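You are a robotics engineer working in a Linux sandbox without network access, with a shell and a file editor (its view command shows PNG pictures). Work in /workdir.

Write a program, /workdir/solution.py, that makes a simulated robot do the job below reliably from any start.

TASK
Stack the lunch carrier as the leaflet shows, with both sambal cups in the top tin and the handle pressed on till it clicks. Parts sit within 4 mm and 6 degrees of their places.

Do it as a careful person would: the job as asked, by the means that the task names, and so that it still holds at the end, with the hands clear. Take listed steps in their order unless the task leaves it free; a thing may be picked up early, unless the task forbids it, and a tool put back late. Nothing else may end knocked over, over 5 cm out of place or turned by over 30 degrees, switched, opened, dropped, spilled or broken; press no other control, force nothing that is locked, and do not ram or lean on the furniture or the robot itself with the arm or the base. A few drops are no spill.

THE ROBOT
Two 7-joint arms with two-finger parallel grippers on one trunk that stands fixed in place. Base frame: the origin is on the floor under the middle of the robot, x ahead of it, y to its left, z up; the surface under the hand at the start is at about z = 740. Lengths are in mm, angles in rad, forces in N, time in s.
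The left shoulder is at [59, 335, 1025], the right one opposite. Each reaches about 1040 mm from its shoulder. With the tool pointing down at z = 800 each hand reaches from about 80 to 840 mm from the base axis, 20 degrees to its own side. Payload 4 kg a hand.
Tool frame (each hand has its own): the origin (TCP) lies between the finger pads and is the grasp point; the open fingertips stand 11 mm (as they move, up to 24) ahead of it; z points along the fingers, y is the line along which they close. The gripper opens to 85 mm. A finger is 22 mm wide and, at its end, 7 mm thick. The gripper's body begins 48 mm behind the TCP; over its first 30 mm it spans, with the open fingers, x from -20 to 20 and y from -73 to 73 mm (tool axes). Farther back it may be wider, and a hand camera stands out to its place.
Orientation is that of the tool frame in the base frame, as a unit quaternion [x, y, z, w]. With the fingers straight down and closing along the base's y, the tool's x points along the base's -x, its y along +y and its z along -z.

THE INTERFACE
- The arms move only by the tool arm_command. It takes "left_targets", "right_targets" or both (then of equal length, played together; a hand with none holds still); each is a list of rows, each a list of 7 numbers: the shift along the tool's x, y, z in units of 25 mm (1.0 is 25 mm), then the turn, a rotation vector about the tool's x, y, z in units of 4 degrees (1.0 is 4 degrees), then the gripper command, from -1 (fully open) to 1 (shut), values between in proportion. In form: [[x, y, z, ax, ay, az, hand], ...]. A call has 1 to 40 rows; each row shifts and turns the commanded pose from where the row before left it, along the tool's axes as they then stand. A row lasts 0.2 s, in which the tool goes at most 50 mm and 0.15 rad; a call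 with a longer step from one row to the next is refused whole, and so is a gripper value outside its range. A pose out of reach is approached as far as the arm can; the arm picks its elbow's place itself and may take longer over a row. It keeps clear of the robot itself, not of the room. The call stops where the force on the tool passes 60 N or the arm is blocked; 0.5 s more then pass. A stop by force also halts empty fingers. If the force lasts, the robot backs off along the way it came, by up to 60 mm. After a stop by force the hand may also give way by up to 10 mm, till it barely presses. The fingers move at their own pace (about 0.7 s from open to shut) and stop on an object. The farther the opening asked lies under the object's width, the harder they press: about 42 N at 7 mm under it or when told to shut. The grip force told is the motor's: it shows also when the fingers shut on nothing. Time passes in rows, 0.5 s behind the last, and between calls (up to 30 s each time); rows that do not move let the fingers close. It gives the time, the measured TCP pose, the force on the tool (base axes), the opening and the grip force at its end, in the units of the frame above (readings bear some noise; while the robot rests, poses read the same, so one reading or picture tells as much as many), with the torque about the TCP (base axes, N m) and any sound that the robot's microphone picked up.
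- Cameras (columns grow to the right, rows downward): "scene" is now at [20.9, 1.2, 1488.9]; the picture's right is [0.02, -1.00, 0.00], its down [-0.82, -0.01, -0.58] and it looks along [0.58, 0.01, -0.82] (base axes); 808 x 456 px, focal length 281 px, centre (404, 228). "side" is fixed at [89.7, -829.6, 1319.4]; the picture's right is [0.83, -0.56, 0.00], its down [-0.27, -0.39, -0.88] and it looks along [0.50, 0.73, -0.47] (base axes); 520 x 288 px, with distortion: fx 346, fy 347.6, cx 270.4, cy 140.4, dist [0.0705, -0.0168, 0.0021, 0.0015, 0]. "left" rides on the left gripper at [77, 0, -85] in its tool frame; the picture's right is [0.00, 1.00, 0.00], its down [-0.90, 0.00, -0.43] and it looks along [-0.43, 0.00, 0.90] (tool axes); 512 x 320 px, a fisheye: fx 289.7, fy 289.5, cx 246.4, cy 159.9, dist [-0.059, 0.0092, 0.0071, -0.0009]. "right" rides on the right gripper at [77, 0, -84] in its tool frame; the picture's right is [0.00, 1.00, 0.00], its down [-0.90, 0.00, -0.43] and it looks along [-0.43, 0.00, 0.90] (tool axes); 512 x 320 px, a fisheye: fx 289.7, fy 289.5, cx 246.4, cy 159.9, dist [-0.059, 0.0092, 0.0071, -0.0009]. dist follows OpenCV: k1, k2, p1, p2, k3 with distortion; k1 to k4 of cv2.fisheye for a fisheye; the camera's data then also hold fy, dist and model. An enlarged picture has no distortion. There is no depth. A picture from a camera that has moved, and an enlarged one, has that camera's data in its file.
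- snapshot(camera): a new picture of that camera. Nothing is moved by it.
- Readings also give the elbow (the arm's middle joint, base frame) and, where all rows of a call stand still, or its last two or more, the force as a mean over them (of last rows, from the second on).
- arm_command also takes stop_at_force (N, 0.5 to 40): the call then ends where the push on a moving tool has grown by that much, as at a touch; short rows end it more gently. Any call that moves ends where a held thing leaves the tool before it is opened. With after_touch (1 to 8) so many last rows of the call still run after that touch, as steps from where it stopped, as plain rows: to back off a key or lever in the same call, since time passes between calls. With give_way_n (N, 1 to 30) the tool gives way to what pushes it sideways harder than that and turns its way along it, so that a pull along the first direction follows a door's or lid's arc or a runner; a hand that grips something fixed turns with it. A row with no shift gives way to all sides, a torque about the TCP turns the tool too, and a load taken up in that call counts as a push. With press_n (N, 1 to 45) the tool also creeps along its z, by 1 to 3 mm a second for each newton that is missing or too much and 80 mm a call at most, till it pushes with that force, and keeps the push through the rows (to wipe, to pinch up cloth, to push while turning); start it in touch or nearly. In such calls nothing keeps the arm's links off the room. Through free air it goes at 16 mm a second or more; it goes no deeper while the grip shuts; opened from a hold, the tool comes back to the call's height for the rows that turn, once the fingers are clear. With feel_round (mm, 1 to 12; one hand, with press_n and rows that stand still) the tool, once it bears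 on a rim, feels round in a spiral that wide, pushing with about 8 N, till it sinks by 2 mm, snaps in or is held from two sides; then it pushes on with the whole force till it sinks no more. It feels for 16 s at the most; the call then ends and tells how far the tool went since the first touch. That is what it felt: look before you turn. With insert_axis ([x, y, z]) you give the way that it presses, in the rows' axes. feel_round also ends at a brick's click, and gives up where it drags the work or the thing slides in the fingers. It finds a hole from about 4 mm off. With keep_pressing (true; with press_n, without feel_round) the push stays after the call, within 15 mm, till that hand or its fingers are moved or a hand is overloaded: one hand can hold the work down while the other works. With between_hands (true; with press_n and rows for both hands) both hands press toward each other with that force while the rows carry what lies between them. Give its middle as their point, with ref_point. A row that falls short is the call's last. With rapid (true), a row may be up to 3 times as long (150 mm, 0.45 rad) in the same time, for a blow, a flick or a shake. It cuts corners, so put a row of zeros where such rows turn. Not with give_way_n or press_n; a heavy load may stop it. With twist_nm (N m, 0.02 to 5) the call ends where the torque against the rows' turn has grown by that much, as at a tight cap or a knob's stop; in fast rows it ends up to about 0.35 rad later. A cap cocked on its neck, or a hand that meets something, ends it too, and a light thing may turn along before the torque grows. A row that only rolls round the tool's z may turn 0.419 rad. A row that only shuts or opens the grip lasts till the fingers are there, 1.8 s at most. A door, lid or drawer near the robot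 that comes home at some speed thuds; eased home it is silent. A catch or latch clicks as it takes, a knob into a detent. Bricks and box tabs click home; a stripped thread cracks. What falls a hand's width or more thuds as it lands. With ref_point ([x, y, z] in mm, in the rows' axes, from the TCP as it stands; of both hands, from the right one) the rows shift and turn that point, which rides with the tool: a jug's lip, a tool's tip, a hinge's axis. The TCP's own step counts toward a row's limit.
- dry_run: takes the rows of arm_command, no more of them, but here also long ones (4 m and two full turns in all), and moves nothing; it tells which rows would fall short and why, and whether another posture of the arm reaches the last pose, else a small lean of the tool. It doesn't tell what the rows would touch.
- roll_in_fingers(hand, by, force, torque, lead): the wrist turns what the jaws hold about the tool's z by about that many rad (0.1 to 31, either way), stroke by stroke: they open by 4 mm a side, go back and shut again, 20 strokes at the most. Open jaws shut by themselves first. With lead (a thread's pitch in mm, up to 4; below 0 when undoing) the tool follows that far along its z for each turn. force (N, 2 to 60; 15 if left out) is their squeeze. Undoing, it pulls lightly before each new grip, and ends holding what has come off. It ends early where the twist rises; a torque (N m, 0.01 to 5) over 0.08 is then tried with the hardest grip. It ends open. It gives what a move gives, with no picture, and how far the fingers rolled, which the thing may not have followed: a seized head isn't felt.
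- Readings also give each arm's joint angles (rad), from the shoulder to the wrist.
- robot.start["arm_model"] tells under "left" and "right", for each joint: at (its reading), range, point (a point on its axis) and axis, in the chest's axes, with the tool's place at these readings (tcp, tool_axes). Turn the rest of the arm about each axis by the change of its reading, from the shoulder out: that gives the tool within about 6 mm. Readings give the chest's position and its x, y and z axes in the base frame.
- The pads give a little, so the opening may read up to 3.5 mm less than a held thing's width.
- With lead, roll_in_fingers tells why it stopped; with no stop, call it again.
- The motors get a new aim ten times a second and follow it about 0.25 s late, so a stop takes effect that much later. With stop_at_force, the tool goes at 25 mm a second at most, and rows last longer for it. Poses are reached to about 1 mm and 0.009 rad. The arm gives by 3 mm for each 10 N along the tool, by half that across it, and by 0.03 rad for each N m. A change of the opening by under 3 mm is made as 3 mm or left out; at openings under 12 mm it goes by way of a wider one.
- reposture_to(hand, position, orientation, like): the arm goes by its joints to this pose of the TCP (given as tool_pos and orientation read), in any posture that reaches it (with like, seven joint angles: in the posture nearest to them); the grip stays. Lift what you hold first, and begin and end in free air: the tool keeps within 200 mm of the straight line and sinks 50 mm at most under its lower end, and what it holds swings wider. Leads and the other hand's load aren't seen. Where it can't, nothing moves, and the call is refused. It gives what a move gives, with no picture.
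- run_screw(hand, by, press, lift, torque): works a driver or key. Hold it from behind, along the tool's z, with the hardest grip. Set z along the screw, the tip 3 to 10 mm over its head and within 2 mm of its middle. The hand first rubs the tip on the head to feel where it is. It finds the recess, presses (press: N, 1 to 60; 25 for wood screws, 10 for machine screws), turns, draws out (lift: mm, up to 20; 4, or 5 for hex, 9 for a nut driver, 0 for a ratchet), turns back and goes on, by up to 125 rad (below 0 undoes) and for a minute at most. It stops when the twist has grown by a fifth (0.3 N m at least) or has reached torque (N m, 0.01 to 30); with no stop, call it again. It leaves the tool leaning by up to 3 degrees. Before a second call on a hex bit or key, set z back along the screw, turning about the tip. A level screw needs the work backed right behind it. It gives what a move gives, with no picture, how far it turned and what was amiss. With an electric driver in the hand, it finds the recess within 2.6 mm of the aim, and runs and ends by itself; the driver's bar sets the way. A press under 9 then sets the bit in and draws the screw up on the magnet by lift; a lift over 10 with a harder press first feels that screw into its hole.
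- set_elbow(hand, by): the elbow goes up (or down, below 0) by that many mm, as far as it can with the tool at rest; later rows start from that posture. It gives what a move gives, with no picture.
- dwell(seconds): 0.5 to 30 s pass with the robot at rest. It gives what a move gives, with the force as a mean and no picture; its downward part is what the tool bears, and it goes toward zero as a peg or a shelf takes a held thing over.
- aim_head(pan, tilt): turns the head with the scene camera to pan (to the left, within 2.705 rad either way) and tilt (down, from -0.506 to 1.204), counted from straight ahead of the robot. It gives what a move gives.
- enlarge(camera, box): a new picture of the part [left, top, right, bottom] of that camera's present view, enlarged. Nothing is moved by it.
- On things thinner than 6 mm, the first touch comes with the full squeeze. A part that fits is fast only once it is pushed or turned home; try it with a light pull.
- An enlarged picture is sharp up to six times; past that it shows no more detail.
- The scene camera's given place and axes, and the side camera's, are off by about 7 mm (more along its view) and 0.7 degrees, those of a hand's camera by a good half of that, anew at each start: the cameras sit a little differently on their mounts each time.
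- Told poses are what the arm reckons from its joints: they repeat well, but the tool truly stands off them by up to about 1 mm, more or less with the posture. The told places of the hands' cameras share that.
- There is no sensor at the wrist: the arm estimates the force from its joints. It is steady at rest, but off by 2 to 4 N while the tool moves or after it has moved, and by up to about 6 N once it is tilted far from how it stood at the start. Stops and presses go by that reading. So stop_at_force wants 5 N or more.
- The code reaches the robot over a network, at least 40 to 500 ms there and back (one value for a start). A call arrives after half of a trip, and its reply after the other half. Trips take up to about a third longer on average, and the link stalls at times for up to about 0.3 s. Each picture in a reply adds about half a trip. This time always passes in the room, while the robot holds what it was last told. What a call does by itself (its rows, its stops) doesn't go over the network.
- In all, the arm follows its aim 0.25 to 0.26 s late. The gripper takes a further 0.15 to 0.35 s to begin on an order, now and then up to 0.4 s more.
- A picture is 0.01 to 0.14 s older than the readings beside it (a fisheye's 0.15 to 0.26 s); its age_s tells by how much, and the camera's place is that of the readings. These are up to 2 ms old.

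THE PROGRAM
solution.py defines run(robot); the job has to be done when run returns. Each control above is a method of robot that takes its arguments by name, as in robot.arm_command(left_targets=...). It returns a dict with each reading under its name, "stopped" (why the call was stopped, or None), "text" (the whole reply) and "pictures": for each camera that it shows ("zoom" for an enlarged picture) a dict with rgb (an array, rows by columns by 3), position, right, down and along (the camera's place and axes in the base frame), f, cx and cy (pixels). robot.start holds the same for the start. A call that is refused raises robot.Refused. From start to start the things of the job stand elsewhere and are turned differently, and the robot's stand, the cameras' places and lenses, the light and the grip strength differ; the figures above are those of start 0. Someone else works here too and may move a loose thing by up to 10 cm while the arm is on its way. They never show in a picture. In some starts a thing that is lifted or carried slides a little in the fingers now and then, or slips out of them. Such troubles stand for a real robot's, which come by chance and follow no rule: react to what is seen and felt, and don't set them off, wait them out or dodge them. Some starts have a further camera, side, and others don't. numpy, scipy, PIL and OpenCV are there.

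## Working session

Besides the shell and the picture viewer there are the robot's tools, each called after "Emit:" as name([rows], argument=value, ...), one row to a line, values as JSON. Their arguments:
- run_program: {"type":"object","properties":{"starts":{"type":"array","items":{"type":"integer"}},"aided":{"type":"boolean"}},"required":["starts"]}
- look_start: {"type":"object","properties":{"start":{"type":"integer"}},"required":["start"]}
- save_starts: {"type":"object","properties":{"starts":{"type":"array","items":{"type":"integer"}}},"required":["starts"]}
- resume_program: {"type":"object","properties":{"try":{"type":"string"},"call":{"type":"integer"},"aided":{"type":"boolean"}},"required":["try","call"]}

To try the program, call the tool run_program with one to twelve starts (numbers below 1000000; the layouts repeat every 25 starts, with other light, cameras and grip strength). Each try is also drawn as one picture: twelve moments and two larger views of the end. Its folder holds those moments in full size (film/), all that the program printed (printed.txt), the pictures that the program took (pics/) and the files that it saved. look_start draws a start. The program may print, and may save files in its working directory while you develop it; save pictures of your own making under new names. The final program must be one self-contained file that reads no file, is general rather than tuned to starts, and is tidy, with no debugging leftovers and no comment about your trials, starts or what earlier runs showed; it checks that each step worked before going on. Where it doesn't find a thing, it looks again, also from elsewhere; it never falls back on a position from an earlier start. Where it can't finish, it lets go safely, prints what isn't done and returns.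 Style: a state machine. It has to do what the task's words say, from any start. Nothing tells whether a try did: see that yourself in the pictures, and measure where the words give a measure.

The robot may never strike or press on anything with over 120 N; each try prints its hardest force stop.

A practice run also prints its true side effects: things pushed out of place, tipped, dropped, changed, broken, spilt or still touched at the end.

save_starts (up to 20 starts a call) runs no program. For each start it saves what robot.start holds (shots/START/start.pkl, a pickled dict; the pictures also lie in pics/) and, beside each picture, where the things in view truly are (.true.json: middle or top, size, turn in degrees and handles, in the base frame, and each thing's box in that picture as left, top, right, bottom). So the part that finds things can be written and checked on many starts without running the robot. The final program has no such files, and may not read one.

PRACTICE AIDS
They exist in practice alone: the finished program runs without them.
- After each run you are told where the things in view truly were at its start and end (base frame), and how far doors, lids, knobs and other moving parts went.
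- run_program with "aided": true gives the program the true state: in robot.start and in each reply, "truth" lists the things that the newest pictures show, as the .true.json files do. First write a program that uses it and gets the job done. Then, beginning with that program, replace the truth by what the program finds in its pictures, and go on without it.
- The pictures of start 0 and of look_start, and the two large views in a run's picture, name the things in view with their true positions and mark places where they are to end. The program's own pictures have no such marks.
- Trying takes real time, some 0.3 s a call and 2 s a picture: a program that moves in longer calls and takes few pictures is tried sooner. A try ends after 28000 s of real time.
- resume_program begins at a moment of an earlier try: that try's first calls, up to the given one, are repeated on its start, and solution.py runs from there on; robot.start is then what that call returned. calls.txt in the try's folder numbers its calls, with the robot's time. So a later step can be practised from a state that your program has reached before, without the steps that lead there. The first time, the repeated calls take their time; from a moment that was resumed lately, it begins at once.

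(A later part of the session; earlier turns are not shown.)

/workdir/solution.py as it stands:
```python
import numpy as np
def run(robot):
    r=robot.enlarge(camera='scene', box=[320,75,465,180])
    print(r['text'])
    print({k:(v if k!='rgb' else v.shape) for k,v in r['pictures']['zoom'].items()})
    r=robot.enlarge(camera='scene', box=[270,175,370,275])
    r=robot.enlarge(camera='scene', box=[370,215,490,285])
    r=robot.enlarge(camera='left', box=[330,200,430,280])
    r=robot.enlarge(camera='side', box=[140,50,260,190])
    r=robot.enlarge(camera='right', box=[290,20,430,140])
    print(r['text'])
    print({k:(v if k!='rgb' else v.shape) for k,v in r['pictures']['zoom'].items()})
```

View /workdir/runs/003_start0/pics/001_zoom.png

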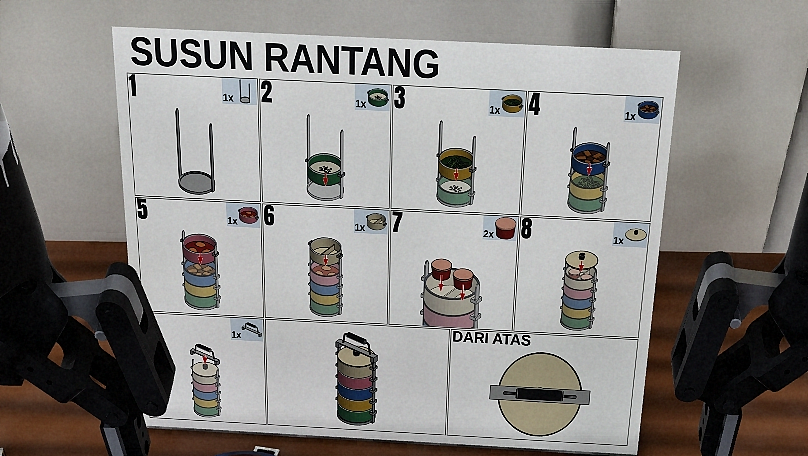

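View /workdir/runs/003_start0/pics/002_zoom.png

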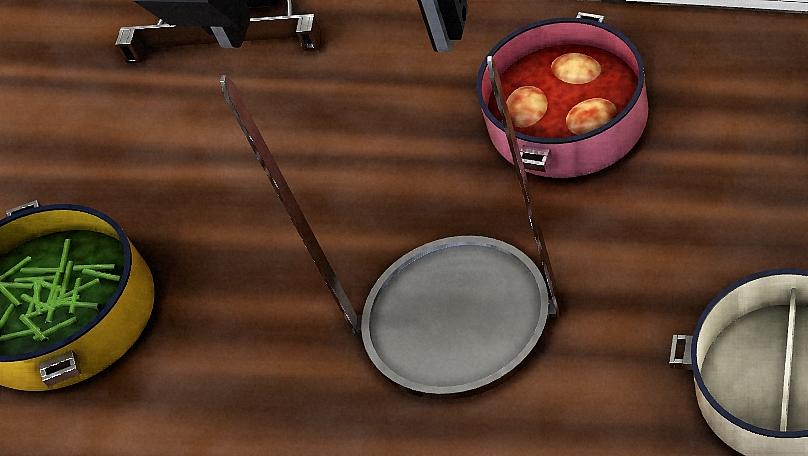

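View /workdir/runs/003_start0/pics/003_zoom.png

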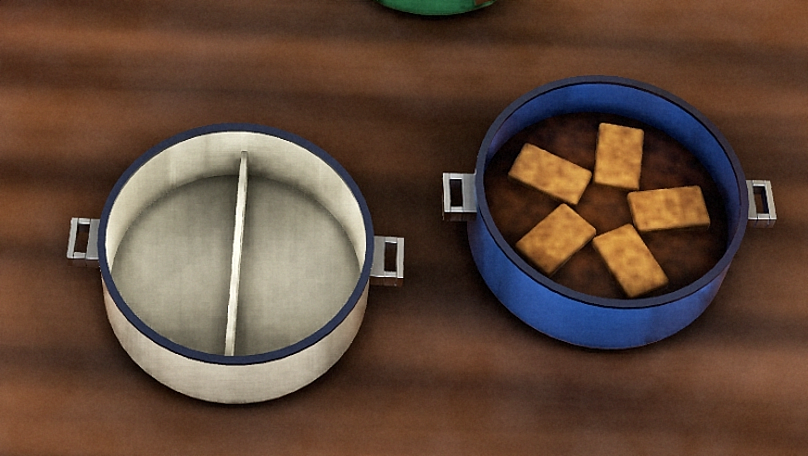

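View /workdir/runs/003_start0/film.png

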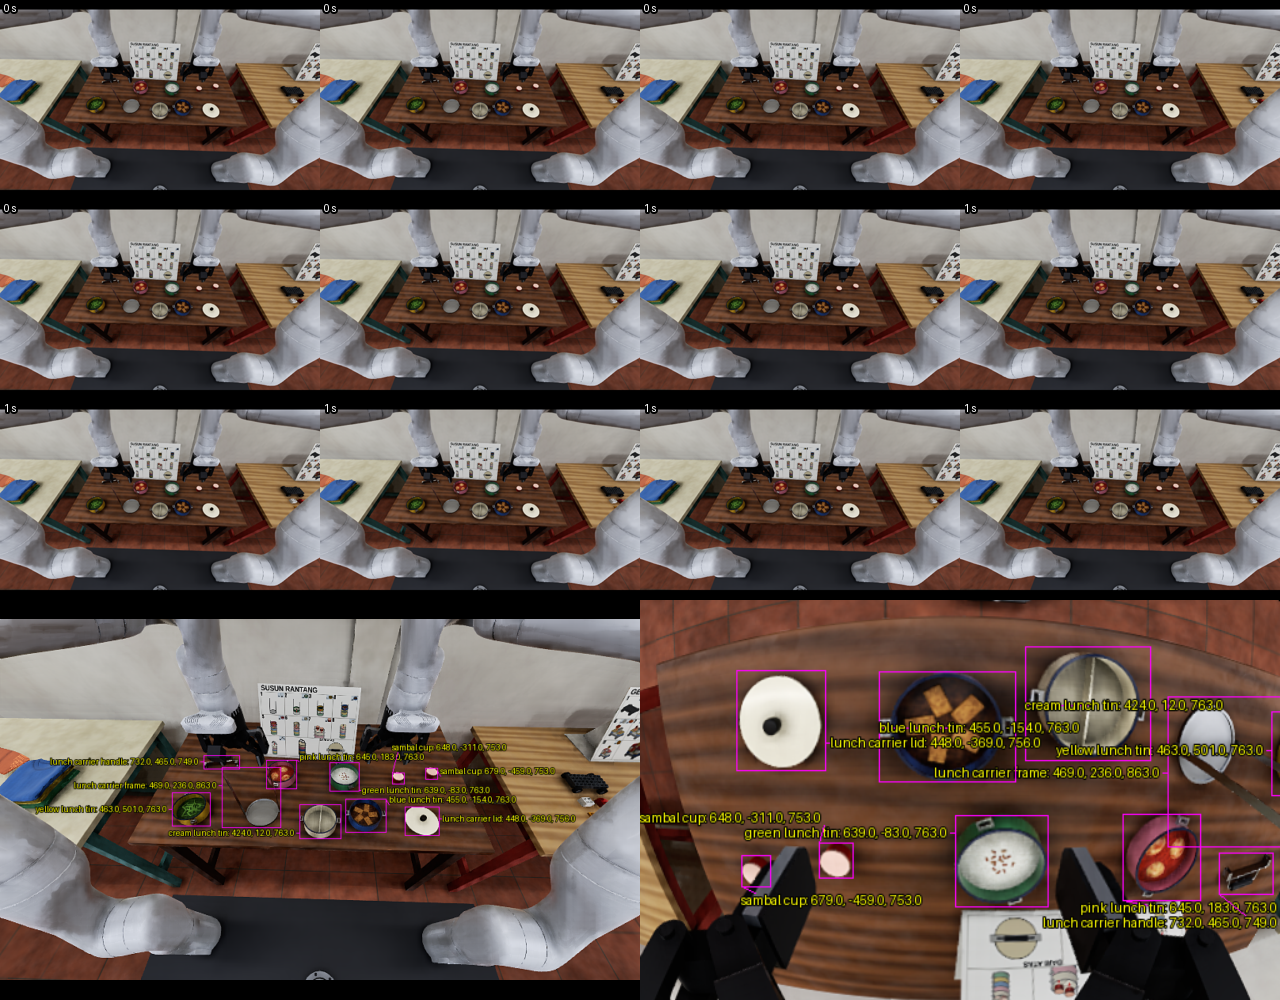

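```bash
cd /workdir; ls runs/003_start0/pics; python3 -c "
from PIL import Image
ims=[Image.open(f'runs/003_start0/pics/00{s}_zoom.png').convert('RGB') for s in [4,5,6]]
o=Image.new('RGB',(sum(m.size[0] for m in ims),max(m.size[1] for m in ims)))
x=0
for m in ims: o.paste(m,(x,0)); x+=m.size[0]
o.save('view/a.png'); print([m.size for m in ims])
"
```

```text
000_left.json
000_left.png
000_right.json
000_right.png
000_scene.json
000_scene.png
000_side.json
000_side.png
001_zoom.json
001_zoom.png
002_zoom.json
002_zoom.png
003_zoom.json
003_zoom.png
004_zoom.json
004_zoom.png
005_zoom.json
005_zoom.png
006_zoom.json
006_zoom.png
[(512, 512), (520, 289), (512, 512)]
```

View /workdir/view/a.png

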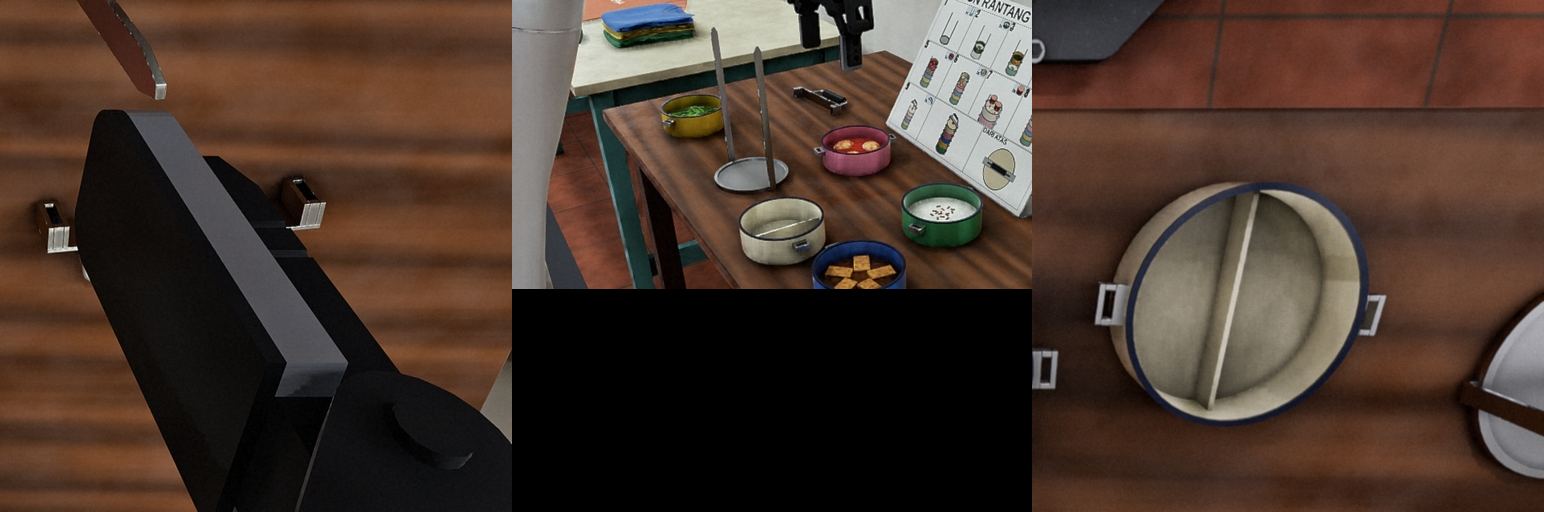

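```bash
cd /workdir; mkdir -p dev; cat > dev/lib0.py <<'E'
import numpy as np, pickle, time
from scipy.spatial.transform import Rotation as Rot
def Rz(a): return Rot.from_euler('z',a,degrees=True).as_matrix()
def Ry(a): return Rot.from_euler('y',a,degrees=True).as_matrix()
def Rx(a): return Rot.from_euler('x',a,degrees=True).as_matrix()
DOWN=np.diag([-1.,1,-1])
CAMR=np.array([[0,-0.902,-0.431],[1,0,0],[0,-0.431,0.902]])
CAMP=np.array([77,0,-85.])
class Bot:
    def __init__(s,robot):
        s.r=robot; s.last=robot.start; s.grip={'left':-1,'right':-1}; s.log=[]
        s.cmd={h:s.pose(h) for h in ('left','right')}
    def pose(s,h):
        return np.array(s.last[h+'_tool_pos'],float), Rot.from_quat(s.last[h+'_orientation']).as_matrix()
    def rows(s,h,p,R,step=40,ang=0.13,grip=None,start=None):
        p0,R0=start or s.pose(h)
        rv=Rot.from_matrix(R0.T@R).as_rotvec()
        n=max(1,int(np.ceil(max(np.linalg.norm(p-p0)/step,np.linalg.norm(rv)/ang))))
        g=s.grip[h] if grip is None else grip
        out=[];Rk=R0
        for k in range(n):
            out.append(list(Rk.T@(p-p0)/n/25)+list(np.degrees(rv)/n/4)+[g])
            Rk=Rk@Rot.from_rotvec(rv/n).as_matrix()
        return out
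    def go(s,h,p,R=None,step=40,grip=None,**kw):
        if R is None: R=s.pose(h)[1]
        p=np.array(p,float)
        rows=s.rows(h,p,R,step,grip=grip)
        if grip is not None: s.grip[h]=grip
        for i in range(0,len(rows),40):
            s.last=s.r.arm_command(**{h+'_targets':rows[i:i+40]},**kw)
        q,Q=s.pose(h)
        print(h,'go',np.round(p,1),'err',np.round(q-p,1),round(np.degrees(Rot.from_matrix(Q.T@R).magnitude()),2),'F',s.last[h+'_contact_force'],'w',s.last[h+'_grip_width'],'j',s.last[h+'_joint angles'],s.last['stopped'],list(s.last.get('pictures',{})))
        return s.last
    def setgrip(s,h,w):
        g=float(np.clip(1-2*w/85,-1,1)); s.grip[h]=g
        s.last=s.r.arm_command(**{h+'_targets':[[0,0,0,0,0,0,g]]})
        print(h,'grip',w,s.last[h+'_grip_width'],s.last[h+'_grip_force'],s.last[h+'_contact_force'])
    def view(s,h,target,R,dist,off=(0,0)):
        d=R@CAMR@np.array([off[0],off[1],1.]); d/=np.linalg.norm(d)
        return s.go(h,np.array(target)-d*dist-R@CAMP,R)
    def keep(s,tag,r):
        s.log.append((tag,r,s.last)); pickle.dump(s.log,open('log.pkl','wb'))
    def zoom(s,cam,box,tag=''):
        r=s.r.enlarge(camera=cam,box=[float(b) for b in box]); s.keep(tag,r); return r
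    def snap(s,cam,tag=''):
        r=s.r.snapshot(camera=cam); s.keep(tag,r); return r
    def zoom_at(s,h,P,half,tag=''):
        p,R=s.pose(h); v=(R@CAMR).T@(np.array(P)-p-R@CAMP)
        th=np.arctan2(np.hypot(v[0],v[1]),v[2]); r=289.7*th*(1-0.059*th**2)
        u=np.array([246.4,159.9])+r*v[:2]/max(1e-9,np.hypot(v[0],v[1]))
        return s.zoom(h,[u[0]-half,u[1]-half,u[0]+half,u[1]+half],tag)
def truth(r,name):
    return [t for t in r['truth'] if name in t['name']] if isinstance(r['truth'],list) else r['truth']
E
cat > dev/e1.py <<'E'
def run(robot):
    b=Bot(robot)
    print(robot.start['truth'])
    r=b.go('left',[411,205,1110],DOWN); print(r['text']); print(r.keys())
    r=robot.dry_run(left_targets=[[-20,0,0,0,0,0,-1]]); print(r)
    r=robot.dry_run(left_targets=[[0,0,0,0,0,20,-1]]); print(r['text'])
    r=robot.dry_run(left_targets=[[0,0,0,0,0,-20,-1]]); print(r['text'])
    b.go('left',[480,450,1080],DOWN)
    H=[732,465,750]
    b.view('left',H,DOWN,230,(0,-0.15)); b.snap('left','h0'); b.zoom_at('left',H,110,'h1')
    b.zoom_at('left',[725,530,750],45,'h2')
    b.view('left',H,Ry(25)@DOWN,200,(0,-0.1)); b.zoom_at('left',H,120,'h3')
    b.view('left',H,Ry(-30)@DOWN,200,(0,-0.2)); b.zoom_at('left',H,120,'h4');b.zoom_at('left',[700,530,750],45,'h5')
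    b.go('left',[480,450,1080],DOWN)
E
cat dev/lib0.py dev/e1.py > solution.py
```

```text
(no output)
```

Emit:
run_program(starts=[0], aided=true)

```text
start 0: the program crashed; ended at 10 s after 11 calls; force stops 0; side effects: none; picture: runs/004_start0/film.png
truly, at the start (base frame, mm): lunch carrier frame middle [469.0, 236.0, 863.0], turned -83.0 degrees; green lunch tin middle [639.0, -83.0, 763.0], turned 22.0 degrees; yellow lunch tin middle [463.0, 501.0, 763.0], turned 29.0 degrees; blue lunch tin middle [455.0, -154.0, 763.0], turned -90.0 degrees; pink lunch tin middle [645.0, 183.0, 763.0], turned -10.0 degrees; cream lunch tin middle [424.0, 12.0, 763.0], turned 88.0 degrees; sambal cup middle [679.0, -459.0, 753.0], turned -171.0 degrees; sambal cup middle [648.0, -311.0, 753.0], turned 111.0 degrees; lunch carrier lid middle [448.0, -369.0, 756.0], turned -25.0 degrees; lunch carrier handle middle [732.0, 465.0, 749.0], turned 97.0 degrees
truly, at the end (base frame, mm): lunch carrier frame middle [469.0, 236.0, 863.0], turned -83.0 degrees; green lunch tin middle [639.0, -83.0, 763.0], turned 22.0 degrees; yellow lunch tin middle [463.0, 501.0, 763.0], turned 29.0 degrees; blue lunch tin middle [455.0, -154.0, 763.0], turned -90.0 degrees; pink lunch tin middle [645.0, 183.0, 763.0], turned -10.0 degrees; cream lunch tin middle [424.0, 12.0, 763.0], turned 88.0 degrees; sambal cup middle [679.0, -459.0, 753.0], turned -171.0 degrees; sambal cup middle [648.0, -311.0, 753.0], turned 111.0 degrees; lunch carrier lid middle [448.0, -369.0, 756.0], turned -25.0 degrees; lunch carrier handle middle [732.0, 465.0, 749.0], turned 97.0 degrees; lunch carrier leaflet middle [858.0, 74.0, 873.0], turned -93.0 degrees
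name': 'pink lunch tin', 'centre': [645.0, 183.0, 763.0], 'size': [147.0, 120.0, 46.0], 'yaw': -10.0, 'tilt': 0, 'foot_top_z': [740.0, 786.0]}, {'name': 'cream lunch tin', 'centre': [424.0, 12.0, 763.0], 'size': [147.0, 120.0, 46.0], 'yaw': 88.0, 'tilt': 0, 'foot_top_z': [740.0, 786.0]}, {'name': 'sambal cup', 'centre': [679.0, -459.0, 753.0], 'size': [44.0, 44.0, 27.0], 'yaw': -171.0, 'tilt': 0, 'foot_top_z': [740.0, 767.0]}, {'name': 'sambal cup', 'centre': [648.0, -311.0, 753.0], 'size': [44.0, 44.0, 27.0], 'yaw': 111.0, 'tilt': 0, 'foot_top_z': [740.0, 767.0]}, {'name': 'lunch carrier lid', 'centre': [448.0, -369.0, 756.0], 'size': [122.0, 122.0, 32.0], 'yaw': -25.0, 'tilt': 0, 'foot_top_z': [740.0, 772.0]}, {'name': 'lunch carrier handle', 'centre': [732.0, 465.0, 749.0], 'size': [147.0, 20.0, 64.0], 'yaw': 97.0, 'tilt': 93, 'foot_top_z': [737.0, 762.0]}], 'pictures': {}}
left hand would fall short: row 1 (row 1: joint 6, 7 at its end (1 is at the shoulder); short by 1.0 mm and 0.07 rad; another posture of the arm reaches the last pose)
every row is in reach
left go [ 480.  450. 1080.] err [-0.6 -0.8 -0.4] 0.36 F [0.5, -1.9, 0.6] w 85.2 j [-0.908, 0.466, -1.016, 1.367, 0.391, 1.52, 3.058] None []
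left go [741.7 465.  884.9] err [-1.  -1.3 -0.4] 0.43 F [-0.8, -0.1, -0.9] w 85.2 j [-0.37, 1.353, -1.597, 0.44, 1.499, 1.784, 3.065] None []
left go [783.9 465.  839.6] err [-42.8   0.   44.4] 24.66 F [-0.1, 0.8, -0.9] w 85.2 j [-0.365, 1.381, -1.744, 0.438, 1.644, 1.822, 3.067] None []
Traceback (most recent call last):
  File "solution.py", line 66, in run
    b.view('left',H,Ry(25)@DOWN,200,(0,-0.1)); b.zoom_at('left',H,120,'h3')
                                               ~~~~~~~~~^^^^^^^^^^^^^^^^^^^
  File "solution.py", line 52, in zoom_at
    return s.zoom(h,[u[0]-half,u[1]-half,u[0]+half,u[1]+half],tag)
           ~~~~~~^^^^^^^^^^^^^^^^^^^^^^^^^^^^^^^^^^^^^^^^^^^^^^^^^
  File "solution.py", line 45, in zoom
    r=s.r.enlarge(camera=cam,box=[float(b) for b in box]); s.keep(tag,r); return r
Refused: -1.13835219394133 is not a number from 0 to 320
```

```bash
cd /workdir; cut -c1-400 runs/004_start0/printed.txt | head -40; ls runs/004_start0 runs/004_start0/pics; cat > dev/mont.py <<'E'
import sys
from PIL import Image
def mont(files,out='view/a.png',cols=3,scale=1):
    ims=[Image.open(f).convert('RGB') for f in files]
    if scale!=1: ims=[m.resize((int(m.size[0]*scale),int(m.size[1]*scale)),Image.LANCZOS) for m in ims]
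    W=max(m.size[0] for m in ims);H=max(m.size[1] for m in ims)
    cols=min(cols,len(ims))
    o=Image.new('RGB',(W*cols,H*((len(ims)+cols-1)//cols)))
    for i,m in enumerate(ims): o.paste(m,((i%cols)*W,(i//cols)*H))
    o.save(out)
if __name__=='__main__':
    mont(sys.argv[3:],cols=int(sys.argv[1]),scale=float(sys.argv[2]))
E
python3 dev/mont.py 3 1 $(ls runs/004_start0/pics/*.png | grep -v 000_)
```

```text
[{'name': 'lunch carrier frame', 'centre': [469.0, 236.0, 863.0], 'size': [139.0, 124.0, 247.0], 'yaw': -83.0, 'tilt': 0, 'foot_top_z': [740.0, 987.0]}, {'name': 'green lunch tin', 'centre': [639.0, -83.0, 763.0], 'size': [147.0, 120.0, 46.0], 'yaw': 22.0, 'tilt': 0, 'foot_top_z': [740.0, 786.0]}, {'name': 'yellow lunch tin', 'centre': [463.0, 501.0, 763.0], 'size': [147.0, 120.0, 46.0], 'yaw': 29
left go [ 411.  205. 1110.] err [ 0.3  0.3 -0.3] 0.16 F [0.0, 0.3, -0.8] w 85.2 j [-0.195, 0.19, -0.658, 1.485, 0.117, 1.504, 2.681] None []
time: 1.3
left_tool_pos: [411.3, 205.3, 1109.7]
left_orientation: [0.001, 1.0, 0.0, 0.001]
left_contact_force: [0.0, 0.3, -0.8]
left_torque: [0.03, 0.12, -0.07]
left_grip_width: 85.2
left_grip_force: 0.1
left_joint angles: [-0.195, 0.19, -0.658, 1.485, 0.117, 1.504, 2.681]
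left_elbow: [133.0, 351.0, 1439.0]
right_tool_pos: [432.4, -156.4, 1077.4]
right_orientation: [0.0, 1.0, 0.001, 0.0]
right_contact_force: [-0.4, -1.1, -0.1]
right_torque: [0.17, -0.08, 0.0]
right_grip_width: 85.2
right_grip_force: 0.0
right_joint angles: [-0.117, 0.326, -0.77, 1.461, 0.227, 1.445, 2.485]
right_elbow: [189.2, -351.9, 1425.0]
left joints allow a turn about the tool's z of: [0.349, -5.76]
chest position: [0.1, -0.0, 1024.9]
chest axes: [[1.0, 0.0, 0.0], [0.0, 1.0, 0.0], [0.0, 0.0, 1.0]]
head pan, tilt: [0.016, 0.958]
dict_keys(['stopped', 'text', 'time', 'left_tool_pos', 'left_orientation', 'left_contact_force', 'left_torque', 'left_grip_width', 'left_grip_force', 'left_joint angles', 'left_elbow', 'right_tool_pos', 'right_orientation', 'right_contact_force', 'right_torque', 'right_grip_width', 'right_grip_force', 'right_joint angles', 'right_elbow', "left joints allow a turn about the tool's z of", 'chest pos
{'stopped': None, 'text': 'left hand would fall short: row 1 (row 1: joint 6 at its end (1 is at the shoulder); short by 246.0 mm and 0.0 rad; no clear posture reaches the last pose from here)', 'left hand would fall short': 'row 1 (row 1: joint 6 at its end (1 is at the shoulder); short by 246.0 mm and 0.0 rad; no clear posture reaches the last pose from here)', 'truth': [{'name': 'lunch carrier 
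left hand would fall short: row 1 (row 1: joint 6, 7 at its end (1 is at the shoulder); short by 1.0 mm and 0.07 rad; another posture of the arm reaches the last pose)
every row is in reach
left go [ 480.  450. 1080.] err [-0.6 -0.8 -0.4] 0.36 F [0.5, -1.9, 0.6] w 85.2 j [-0.908, 0.466, -1.016, 1.367, 0.391, 1.52, 3.058] None []
left go [741.7 465.  884.9] err [-1.  -1.3 -0.4] 0.43 F [-0.8, -0.1, -0.9] w 85.2 j [-0.37, 1.353, -1.597, 0.44, 1.499, 1.784, 3.065] None []
left go [783.9 465.  839.6] err [-42.8   0.   44.4] 24.66 F [-0.1, 0.8, -0.9] w 85.2 j [-0.365, 1.381, -1.744, 0.438, 1.644, 1.822, 3.067] None []
Traceback (most recent call last):
  File "solution.py", line 66, in run
    b.view('left',H,Ry(25)@DOWN,200,(0,-0.1)); b.zoom_at('left',H,120,'h3')
                                               ~~~~~~~~~^^^^^^^^^^^^^^^^^^^
  File "solution.py", line 52, in zoom_at
    return s.zoom(h,[u[0]-half,u[1]-half,u[0]+half,u[1]+half],tag)
runs/004_start0:
calls.txt
film
film.png
log.pkl
pics
printed.txt
solution.py

runs/004_start0/pics:
000_left.json
000_left.png
000_right.json
000_right.png
000_scene.json
000_scene.png
000_side.json
000_side.png
008_left.json
008_left.png
009_zoom.json
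009_zoom.png
010_zoom.json
010_zoom.png
```

View /workdir/view/a.png

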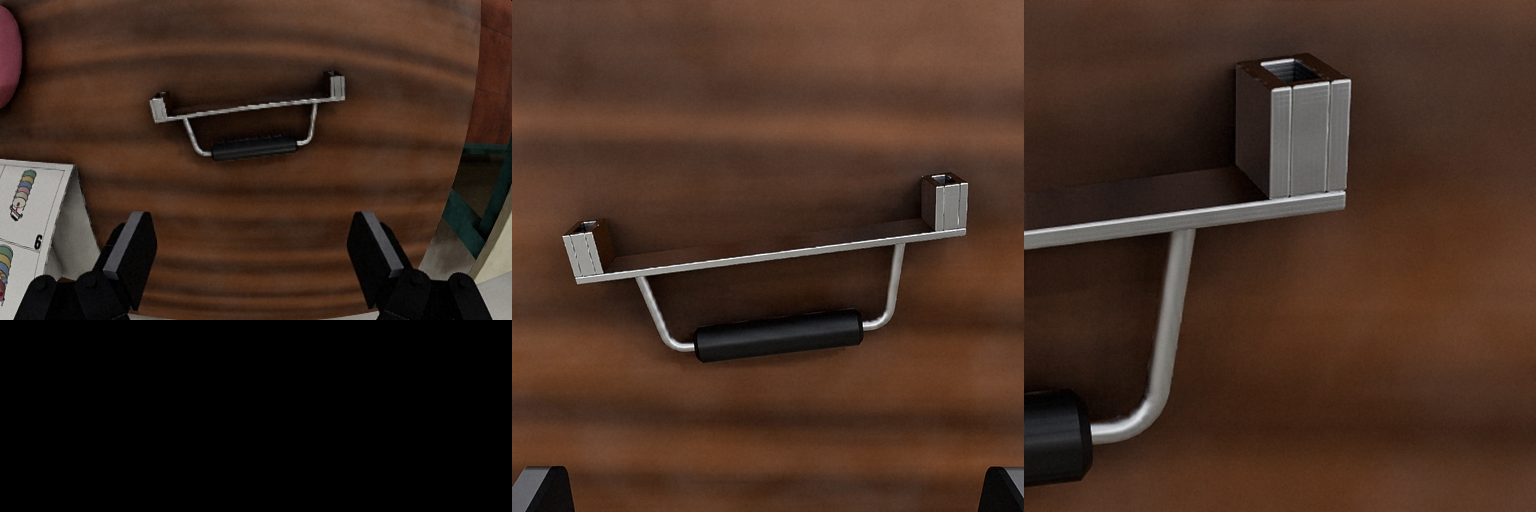

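```bash
cd /workdir; python3 - <<'E'
s=open('dev/lib0.py').read()
s=s.replace("""        return s.zoom(h,[u[0]-half,u[1]-half,u[0]+half,u[1]+half],tag)""","""        u=np.clip(u,[half,half],[512-half,320-half])
        return s.zoom(h,[u[0]-half,u[1]-half,u[0]+half,u[1]+half],tag)""")
open('dev/lib0.py','w').write(s)
E
cat > dev/e2.py <<'E'
def run(robot):
    b=Bot(robot)
    F=np.array([469,236,987.]); a=np.radians(-83); u=np.array([np.cos(a),np.sin(a),0])
    T1=F+66.5*u
    b.go('left',[400,480,1100],Rz(30)@DOWN)
    # right hand looks at near upright face-on (looking +y)
    R=Rz(90)@Ry(-55)@DOWN
    b.go('right',[450,-100,1050],Rz(90)@Ry(-30)@DOWN)
    b.view('right',T1-[0,0,10],R,200,(0,-0.1)); b.zoom_at('right',T1-[0,0,15],45,'tipface')
    b.zoom('scene',[300,120,500,260],'grip')
    R=Rz(7)@Ry(-45)@DOWN
    b.go('right',[330,-50,1050],Rz(30)@Ry(-45)@DOWN)
    b.view('right',T1-[0,0,10],R,210,(0.2,-0.1)); b.zoom_at('right',T1-[0,0,15],45,'tipedge')
    b.go('right',[330,-50,1050],Ry(-20)@DOWN)
    C=np.array([424,12,775.])
    b.view('right',C,DOWN,200,(0,-0.2)); b.zoom_at('right',C,130,'cream'); b.zoom_at('right',C+[0,-66,0],45,'lug')
    b.view('right',C+[0,-66,0],Ry(-40)@DOWN,210,(0,-0.2)); b.zoom_at('right',C+[0,-66,0],45,'lugside')
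    b.go('right',[380,-200,900],Ry(-40)@DOWN)
    L=[448,-369,755]
    b.view('right',L,Ry(-45)@DOWN,230,(0,-0.0)); b.zoom_at('right',L,90,'lid')
    b.go('right',[500,-330,900],Ry(-40)@DOWN)
    K=[648,-311,755]
    b.view('right',K,Ry(-45)@DOWN,220,(0,-0.0)); b.zoom_at('right',K,50,'cup')
    b.go('right',[600,-100,1000],Ry(-45)@DOWN)
    P=[850,50,850]
    b.view('right',P,Ry(-40)@DOWN,270,(0,-0.0)); b.zoom_at('right',P,150,'leaf');b.zoom_at('right',[858,30,865],50,'leaf7')
E
cat dev/lib0.py dev/e2.py > solution.py
```

```text
(no output)
```

Emit:
run_program(starts=[0])

```text
start 0: the program ran to its end; ended at 26 s after 24 calls; force stops 0; side effects: none; picture: runs/005_start0/film.png
truly, at the start (base frame, mm): lunch carrier frame middle [469.0, 236.0, 863.0], turned -83.0 degrees; green lunch tin middle [639.0, -83.0, 763.0], turned 22.0 degrees; yellow lunch tin middle [463.0, 501.0, 763.0], turned 29.0 degrees; blue lunch tin middle [455.0, -154.0, 763.0], turned -90.0 degrees; pink lunch tin middle [645.0, 183.0, 763.0], turned -10.0 degrees; cream lunch tin middle [424.0, 12.0, 763.0], turned 88.0 degrees; sambal cup middle [679.0, -459.0, 753.0], turned -171.0 degrees; sambal cup middle [648.0, -311.0, 753.0], turned 111.0 degrees; lunch carrier lid middle [448.0, -369.0, 756.0], turned -25.0 degrees; lunch carrier handle middle [732.0, 465.0, 749.0], turned 97.0 degrees
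truly, at the end (base frame, mm): lunch carrier frame middle [469.0, 236.0, 863.0], turned -83.0 degrees; green lunch tin middle [639.0, -83.0, 763.0], turned 22.0 degrees; yellow lunch tin middle [463.0, 501.0, 763.0], turned 29.0 degrees; blue lunch tin middle [455.0, -154.0, 763.0], turned -90.0 degrees; pink lunch tin middle [645.0, 183.0, 763.0], turned -10.0 degrees; cream lunch tin middle [424.0, 12.0, 763.0], turned 88.0 degrees; sambal cup middle [679.0, -459.0, 753.0], turned -171.0 degrees; sambal cup middle [648.0, -311.0, 753.0], turned 111.0 degrees; lunch carrier lid middle [448.0, -369.0, 756.0], turned -25.0 degrees; lunch carrier handle middle [732.0, 465.0, 749.0], turned 97.0 degrees; lunch carrier leaflet middle [858.0, 74.0, 873.0], turned -93.0 degrees
left go [ 400.  480. 1100.] err [ 0.8 -0.7  0. ] 0.33 F [-0.4, 0.0, -1.3] w 85.2 j [-0.674, 0.154, -0.307, 1.525, 0.047, 1.468, 2.986] None []
right go [ 450. -100. 1050.] err [-0.1  0.   0.3] 0.58 F [-0.1, 0.9, 0.3] w 85.2 j [-0.171, 1.522, -2.599, 1.686, 1.37, 2.047, 3.063] None []
right go [ 477.1   90.8 1043.7] err [ -18.5 -125.2    2.6] 16.86 F [-0.9, -0.5, -1.3] w 85.2 j [-0.002, 1.634, -2.719, 1.691, 1.557, 2.053, 3.061] None []
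right go [ 330.  -50. 1050.] err [-0.2 -0.7 -0.1] 0.49 F [-3.3, 0.2, 0.2] w 85.2 j [-0.154, 0.778, -2.122, 2.304, 1.426, 1.56, 1.285] None []
right go [ 410.8  120.5 1058.9] err [-1.2  1.  -1.2] 0.33 F [-1.6, -0.4, 1.0] w 85.2 j [0.529, 0.826, -1.408, 1.595, 1.564, 1.695, 1.255] None []
right go [ 330.  -50. 1050.] err [ 1.2 -0.8  0.5] 0.83 F [-1.2, 1.5, 0.6] w 85.2 j [0.0, 0.766, -1.866, 1.827, 1.061, 1.703, 1.211] None []
right go [451.8  12.  883.9] err [-1.4 -0.6 -2.2] 0.9 F [-2.3, 0.3, 0.2] w 85.2 j [0.108, 1.232, -1.574, 1.443, 1.223, 1.628, 1.581] None []
right go [367.2 -54.  882.1] err [0.3 0.  0.6] 0.9 F [-1.9, 0.6, 0.3] w 85.2 j [0.349, 0.962, -1.368, 2.297, 1.611, 1.63, 0.553] None []
right go [ 380. -200.  900.] err [-3.2 37.  -3.5] 0.53 F [-2.8, 0.6, 2.2] w 85.2 j [0.012, 0.838, -1.503, 2.531, 1.59, 1.51, 0.602] None []
right go [ 345.7 -369.   826. ] err [ 31.4 204.   69.5] 5.25 F [-1.5, 0.2, 2.3] w 85.2 j [0.007, 0.838, -1.503, 2.538, 1.595, 1.508, 0.6] None []
right go [ 500. -330.  900.] err [-114.6  157.1   -2.8] 1.27 F [-2.7, 0.1, 1.4] w 85.2 j [-0.061, 0.822, -1.504, 2.527, 1.606, 1.468, 0.667] None []
right go [ 555.1 -311.   822.6] err [-154.8  128.2   69.5] 5.74 F [-2.2, 1.4, 0.8] w 85.2 j [-0.119, 0.866, -1.503, 2.525, 1.66, 1.485, 0.702] None []
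right go [ 600. -100. 1000.] err [ 0.2  0.3 -0.1] 0.27 F [-3.2, 1.5, 1.4] w 85.2 j [-0.204, 0.911, -1.492, 1.857, 1.745, 1.388, 1.421] None []
right go [717.9  50.  946.2] err [-0.7 -0.1  0.3] 0.48 F [-1.4, -0.7, 0.8] w 85.2 j [0.23, 1.169, -1.304, 1.14, 1.789, 1.361, 1.74] None []
```

```bash
cd /workdir; ls runs/005_start0/pics/*.png | grep -v 000_; python3 dev/mont.py 3 1 $(ls runs/005_start0/pics/*.png | grep -v 000_ | sed -n '1p;3p;4p;5p;6p;10p')
```

```text
runs/005_start0/pics/005_zoom.png
runs/005_start0/pics/006_zoom.png
runs/005_start0/pics/010_zoom.png
runs/005_start0/pics/013_zoom.png
runs/005_start0/pics/014_zoom.png
runs/005_start0/pics/017_zoom.png
runs/005_start0/pics/020_zoom.png
runs/005_start0/pics/023_zoom.png
runs/005_start0/pics/027_zoom.png
runs/005_start0/pics/028_zoom.png
```

View /workdir/view/a.png

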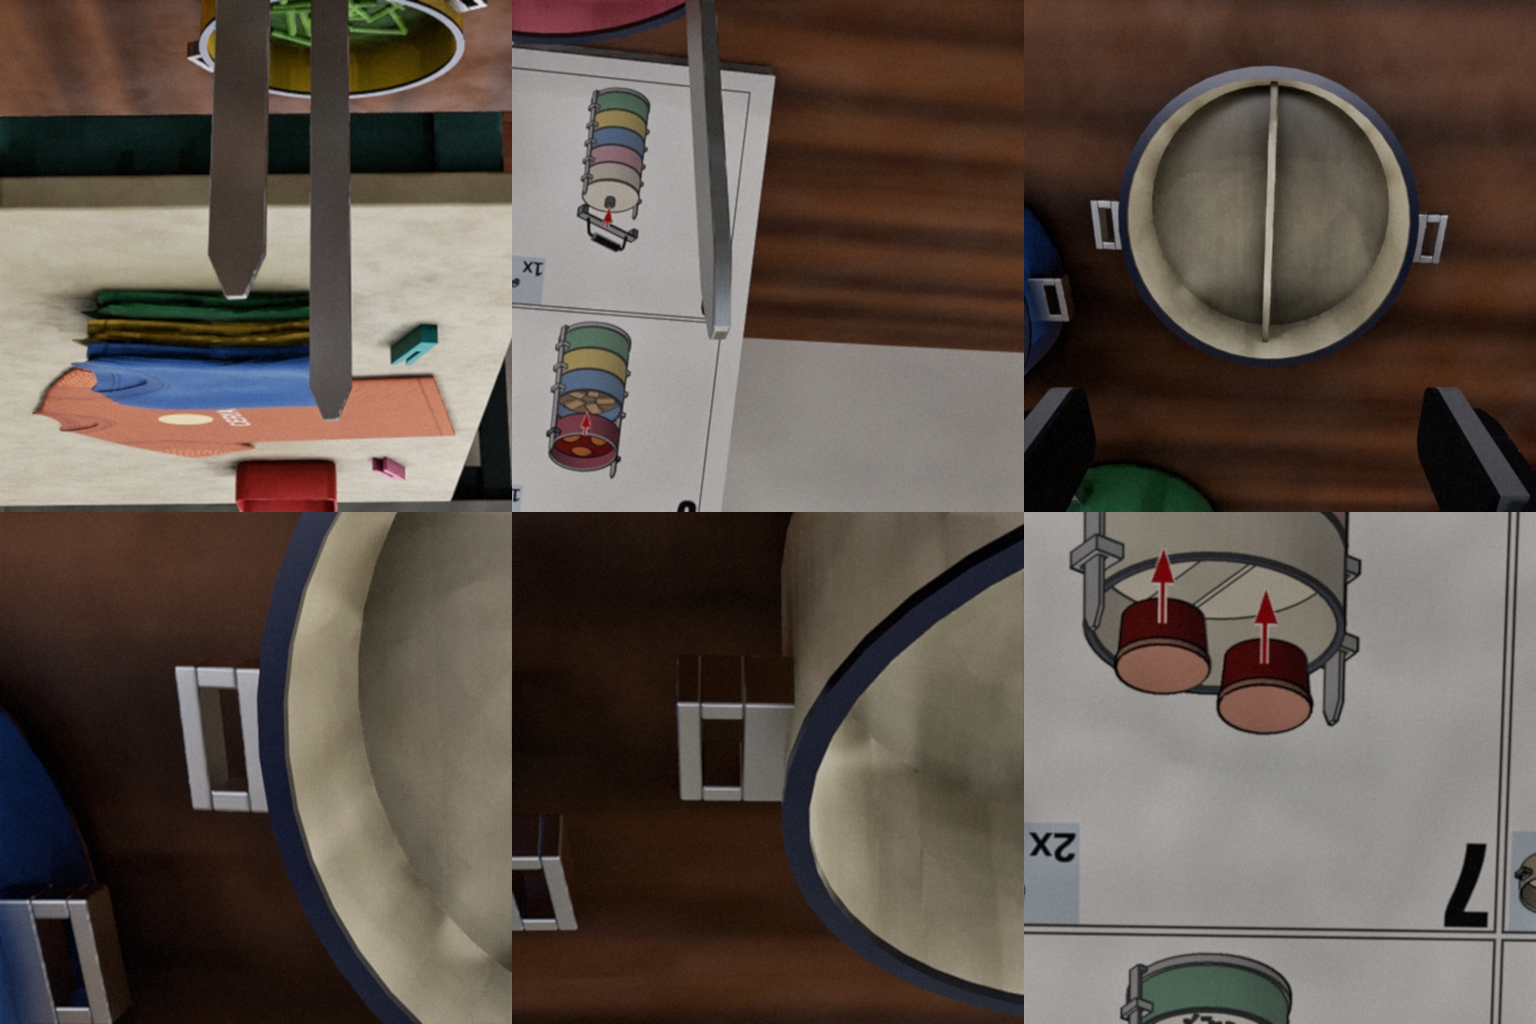

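```bash
cd /workdir; cat > dev/e3.py <<'E'
def run(robot):
    b=Bot(robot)
    # right hand as the subject, left as observer (camera level, looking -y)
    b.go('right',[560,-200,1000],DOWN)
    R=Rz(-90)@Ry(-64.5)@DOWN
    b.go('left',[520,300,1150],Rz(-60)@Ry(-30)@DOWN)
    b.view('left',[560,-200,1100],R,520); b.zoom_at('left',[560,-200,1110],110,'side_open')
    b.go('right',[560,-200,1000],Rz(-90)@DOWN); b.zoom_at('left',[560,-200,1110],110,'front_open')
    b.setgrip('right',3); b.zoom_at('left',[560,-200,1110],110,'front_shut');b.zoom_at('left',[560,-200,1035],45,'front_shut')
    b.setgrip('right',50);b.zoom_at('left',[560,-200,1035],45,'front_50')
    b.setgrip('right',85)
    b.go('right',[560,-300,950],DOWN)
    L=[448,-369,755]
    b.view('right',L,Rz(-90)@Ry(-35)@DOWN,230,(0,-0.0)); b.zoom_at('right',L,90,'lid')
    K=[679,-459,755]
    b.go('right',[560,-300,950])
    b.view('right',K,Rz(-70)@Ry(-45)@DOWN,220,(0,-0.0)); b.zoom_at('right',K,50,'cup')
    b.go('right',[560,-300,950])
    b.zoom('side',[250,205,335,275],'lid')
    b.zoom('side',[160,105,230,150],'base')
E
cat dev/lib0.py dev/e3.py > solution.py
```

```text
(no output)
```

Emit:
run_program(starts=[0])

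```text
start 0: the program ran to its end; ended at 27 s after 21 calls; force stops 0; side effects: none; picture: runs/006_start0/film.png
truly, at the start (base frame, mm): lunch carrier frame middle [469.0, 236.0, 863.0], turned -83.0 degrees; green lunch tin middle [639.0, -83.0, 763.0], turned 22.0 degrees; yellow lunch tin middle [463.0, 501.0, 763.0], turned 29.0 degrees; blue lunch tin middle [455.0, -154.0, 763.0], turned -90.0 degrees; pink lunch tin middle [645.0, 183.0, 763.0], turned -10.0 degrees; cream lunch tin middle [424.0, 12.0, 763.0], turned 88.0 degrees; sambal cup middle [679.0, -459.0, 753.0], turned -171.0 degrees; sambal cup middle [648.0, -311.0, 753.0], turned 111.0 degrees; lunch carrier lid middle [448.0, -369.0, 756.0], turned -25.0 degrees; lunch carrier handle middle [732.0, 465.0, 749.0], turned 97.0 degrees
truly, at the end (base frame, mm): lunch carrier frame middle [469.0, 236.0, 863.0], turned -83.0 degrees; green lunch tin middle [639.0, -83.0, 763.0], turned 22.0 degrees; yellow lunch tin middle [463.0, 501.0, 763.0], turned 29.0 degrees; blue lunch tin middle [455.0, -154.0, 763.0], turned -90.0 degrees; pink lunch tin middle [645.0, 183.0, 763.0], turned -10.0 degrees; cream lunch tin middle [424.0, 12.0, 763.0], turned 88.0 degrees; sambal cup middle [679.0, -459.0, 753.0], turned -171.0 degrees; sambal cup middle [648.0, -311.0, 753.0], turned 111.0 degrees; lunch carrier lid middle [448.0, -369.0, 756.0], turned -25.0 degrees; lunch carrier handle middle [732.0, 465.0, 749.0], turned 97.0 degrees
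right go [ 560. -200. 1000.] err [ 0.6  0.1 -0.3] 0.16 F [-2.3, -0.9, -0.3] w 85.2 j [-0.117, 0.623, -0.679, 1.274, 0.38, 1.374, 2.599] None []
left go [ 520.  300. 1150.] err [-3.2 -2.4 -1.6] 1.69 F [-0.5, 0.6, -1.1] w 85.2 j [-0.637, 1.272, -2.569, 1.436, 1.293, 2.047, 3.056] None []
left go [ 560.   210.1 1132.5] err [-41.4  79.   14. ] 43.4 F [0.8, 1.0, -1.0] w 85.2 j [-0.613, 1.312, -2.615, 1.452, 1.311, 2.047, 3.063] None []
right go [ 560. -200. 1000.] err [0.1 0.3 0.2] 0.16 F [-2.6, 0.0, 0.1] w 85.2 j [0.075, 0.55, -0.309, 1.288, 0.166, 1.325, 1.19] None []
right grip 3 3.6 0.0 [-2.7, -0.1, -0.1]
right grip 50 50.4 0.1 [-2.6, -0.1, 0.2]
right grip 85 85.2 0.0 [-2.6, 0.0, 0.0]
right go [ 560. -300.  950.] err [-0.3 -0.1  0.3] 0.16 F [-1.2, -0.6, 0.9] w 85.2 j [-0.34, 0.63, -0.681, 1.44, 0.405, 1.215, 2.751] None []
right go [ 448.  -280.6  842.7] err [-0.1 -0.1 -0.2] 0.32 F [-1.6, 0.3, 1.2] w 85.2 j [0.487, 0.689, -0.059, 1.829, 0.641, 1.077, 0.586] None []
right go [ 560. -300.  950.] err [-0.3 -0.4  1. ] 0.44 F [-1.8, -0.4, 0.2] w 85.2 j [0.354, 0.682, -0.063, 1.377, 0.602, 1.398, 0.96] None []
right go [ 647.2 -371.7  822.6] err [ 0.4 -0.3 -0. ] 0.39 F [-4.1, 2.6, 2.3] w 85.2 j [0.339, 0.922, 0.051, 1.515, 0.986, 0.962, 0.911] None []
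right go [ 560. -300.  950.] err [-0.7  0.6  0. ] 0.27 F [-2.3, 1.3, 2.4] w 85.2 j [0.492, 0.616, -0.026, 1.646, 0.867, 1.208, 0.942] None []
```

```bash
cd /workdir; ls runs/006_start0/pics/*.png | grep -v 000_; python3 dev/mont.py 3 1 $(ls runs/006_start0/pics/*.png | grep -v 000_ )
```

```text
runs/006_start0/pics/005_zoom.png
runs/006_start0/pics/007_zoom.png
runs/006_start0/pics/010_zoom.png
runs/006_start0/pics/011_zoom.png
runs/006_start0/pics/013_zoom.png
runs/006_start0/pics/018_zoom.png
runs/006_start0/pics/022_zoom.png
runs/006_start0/pics/024_zoom.png
runs/006_start0/pics/025_zoom.png
```

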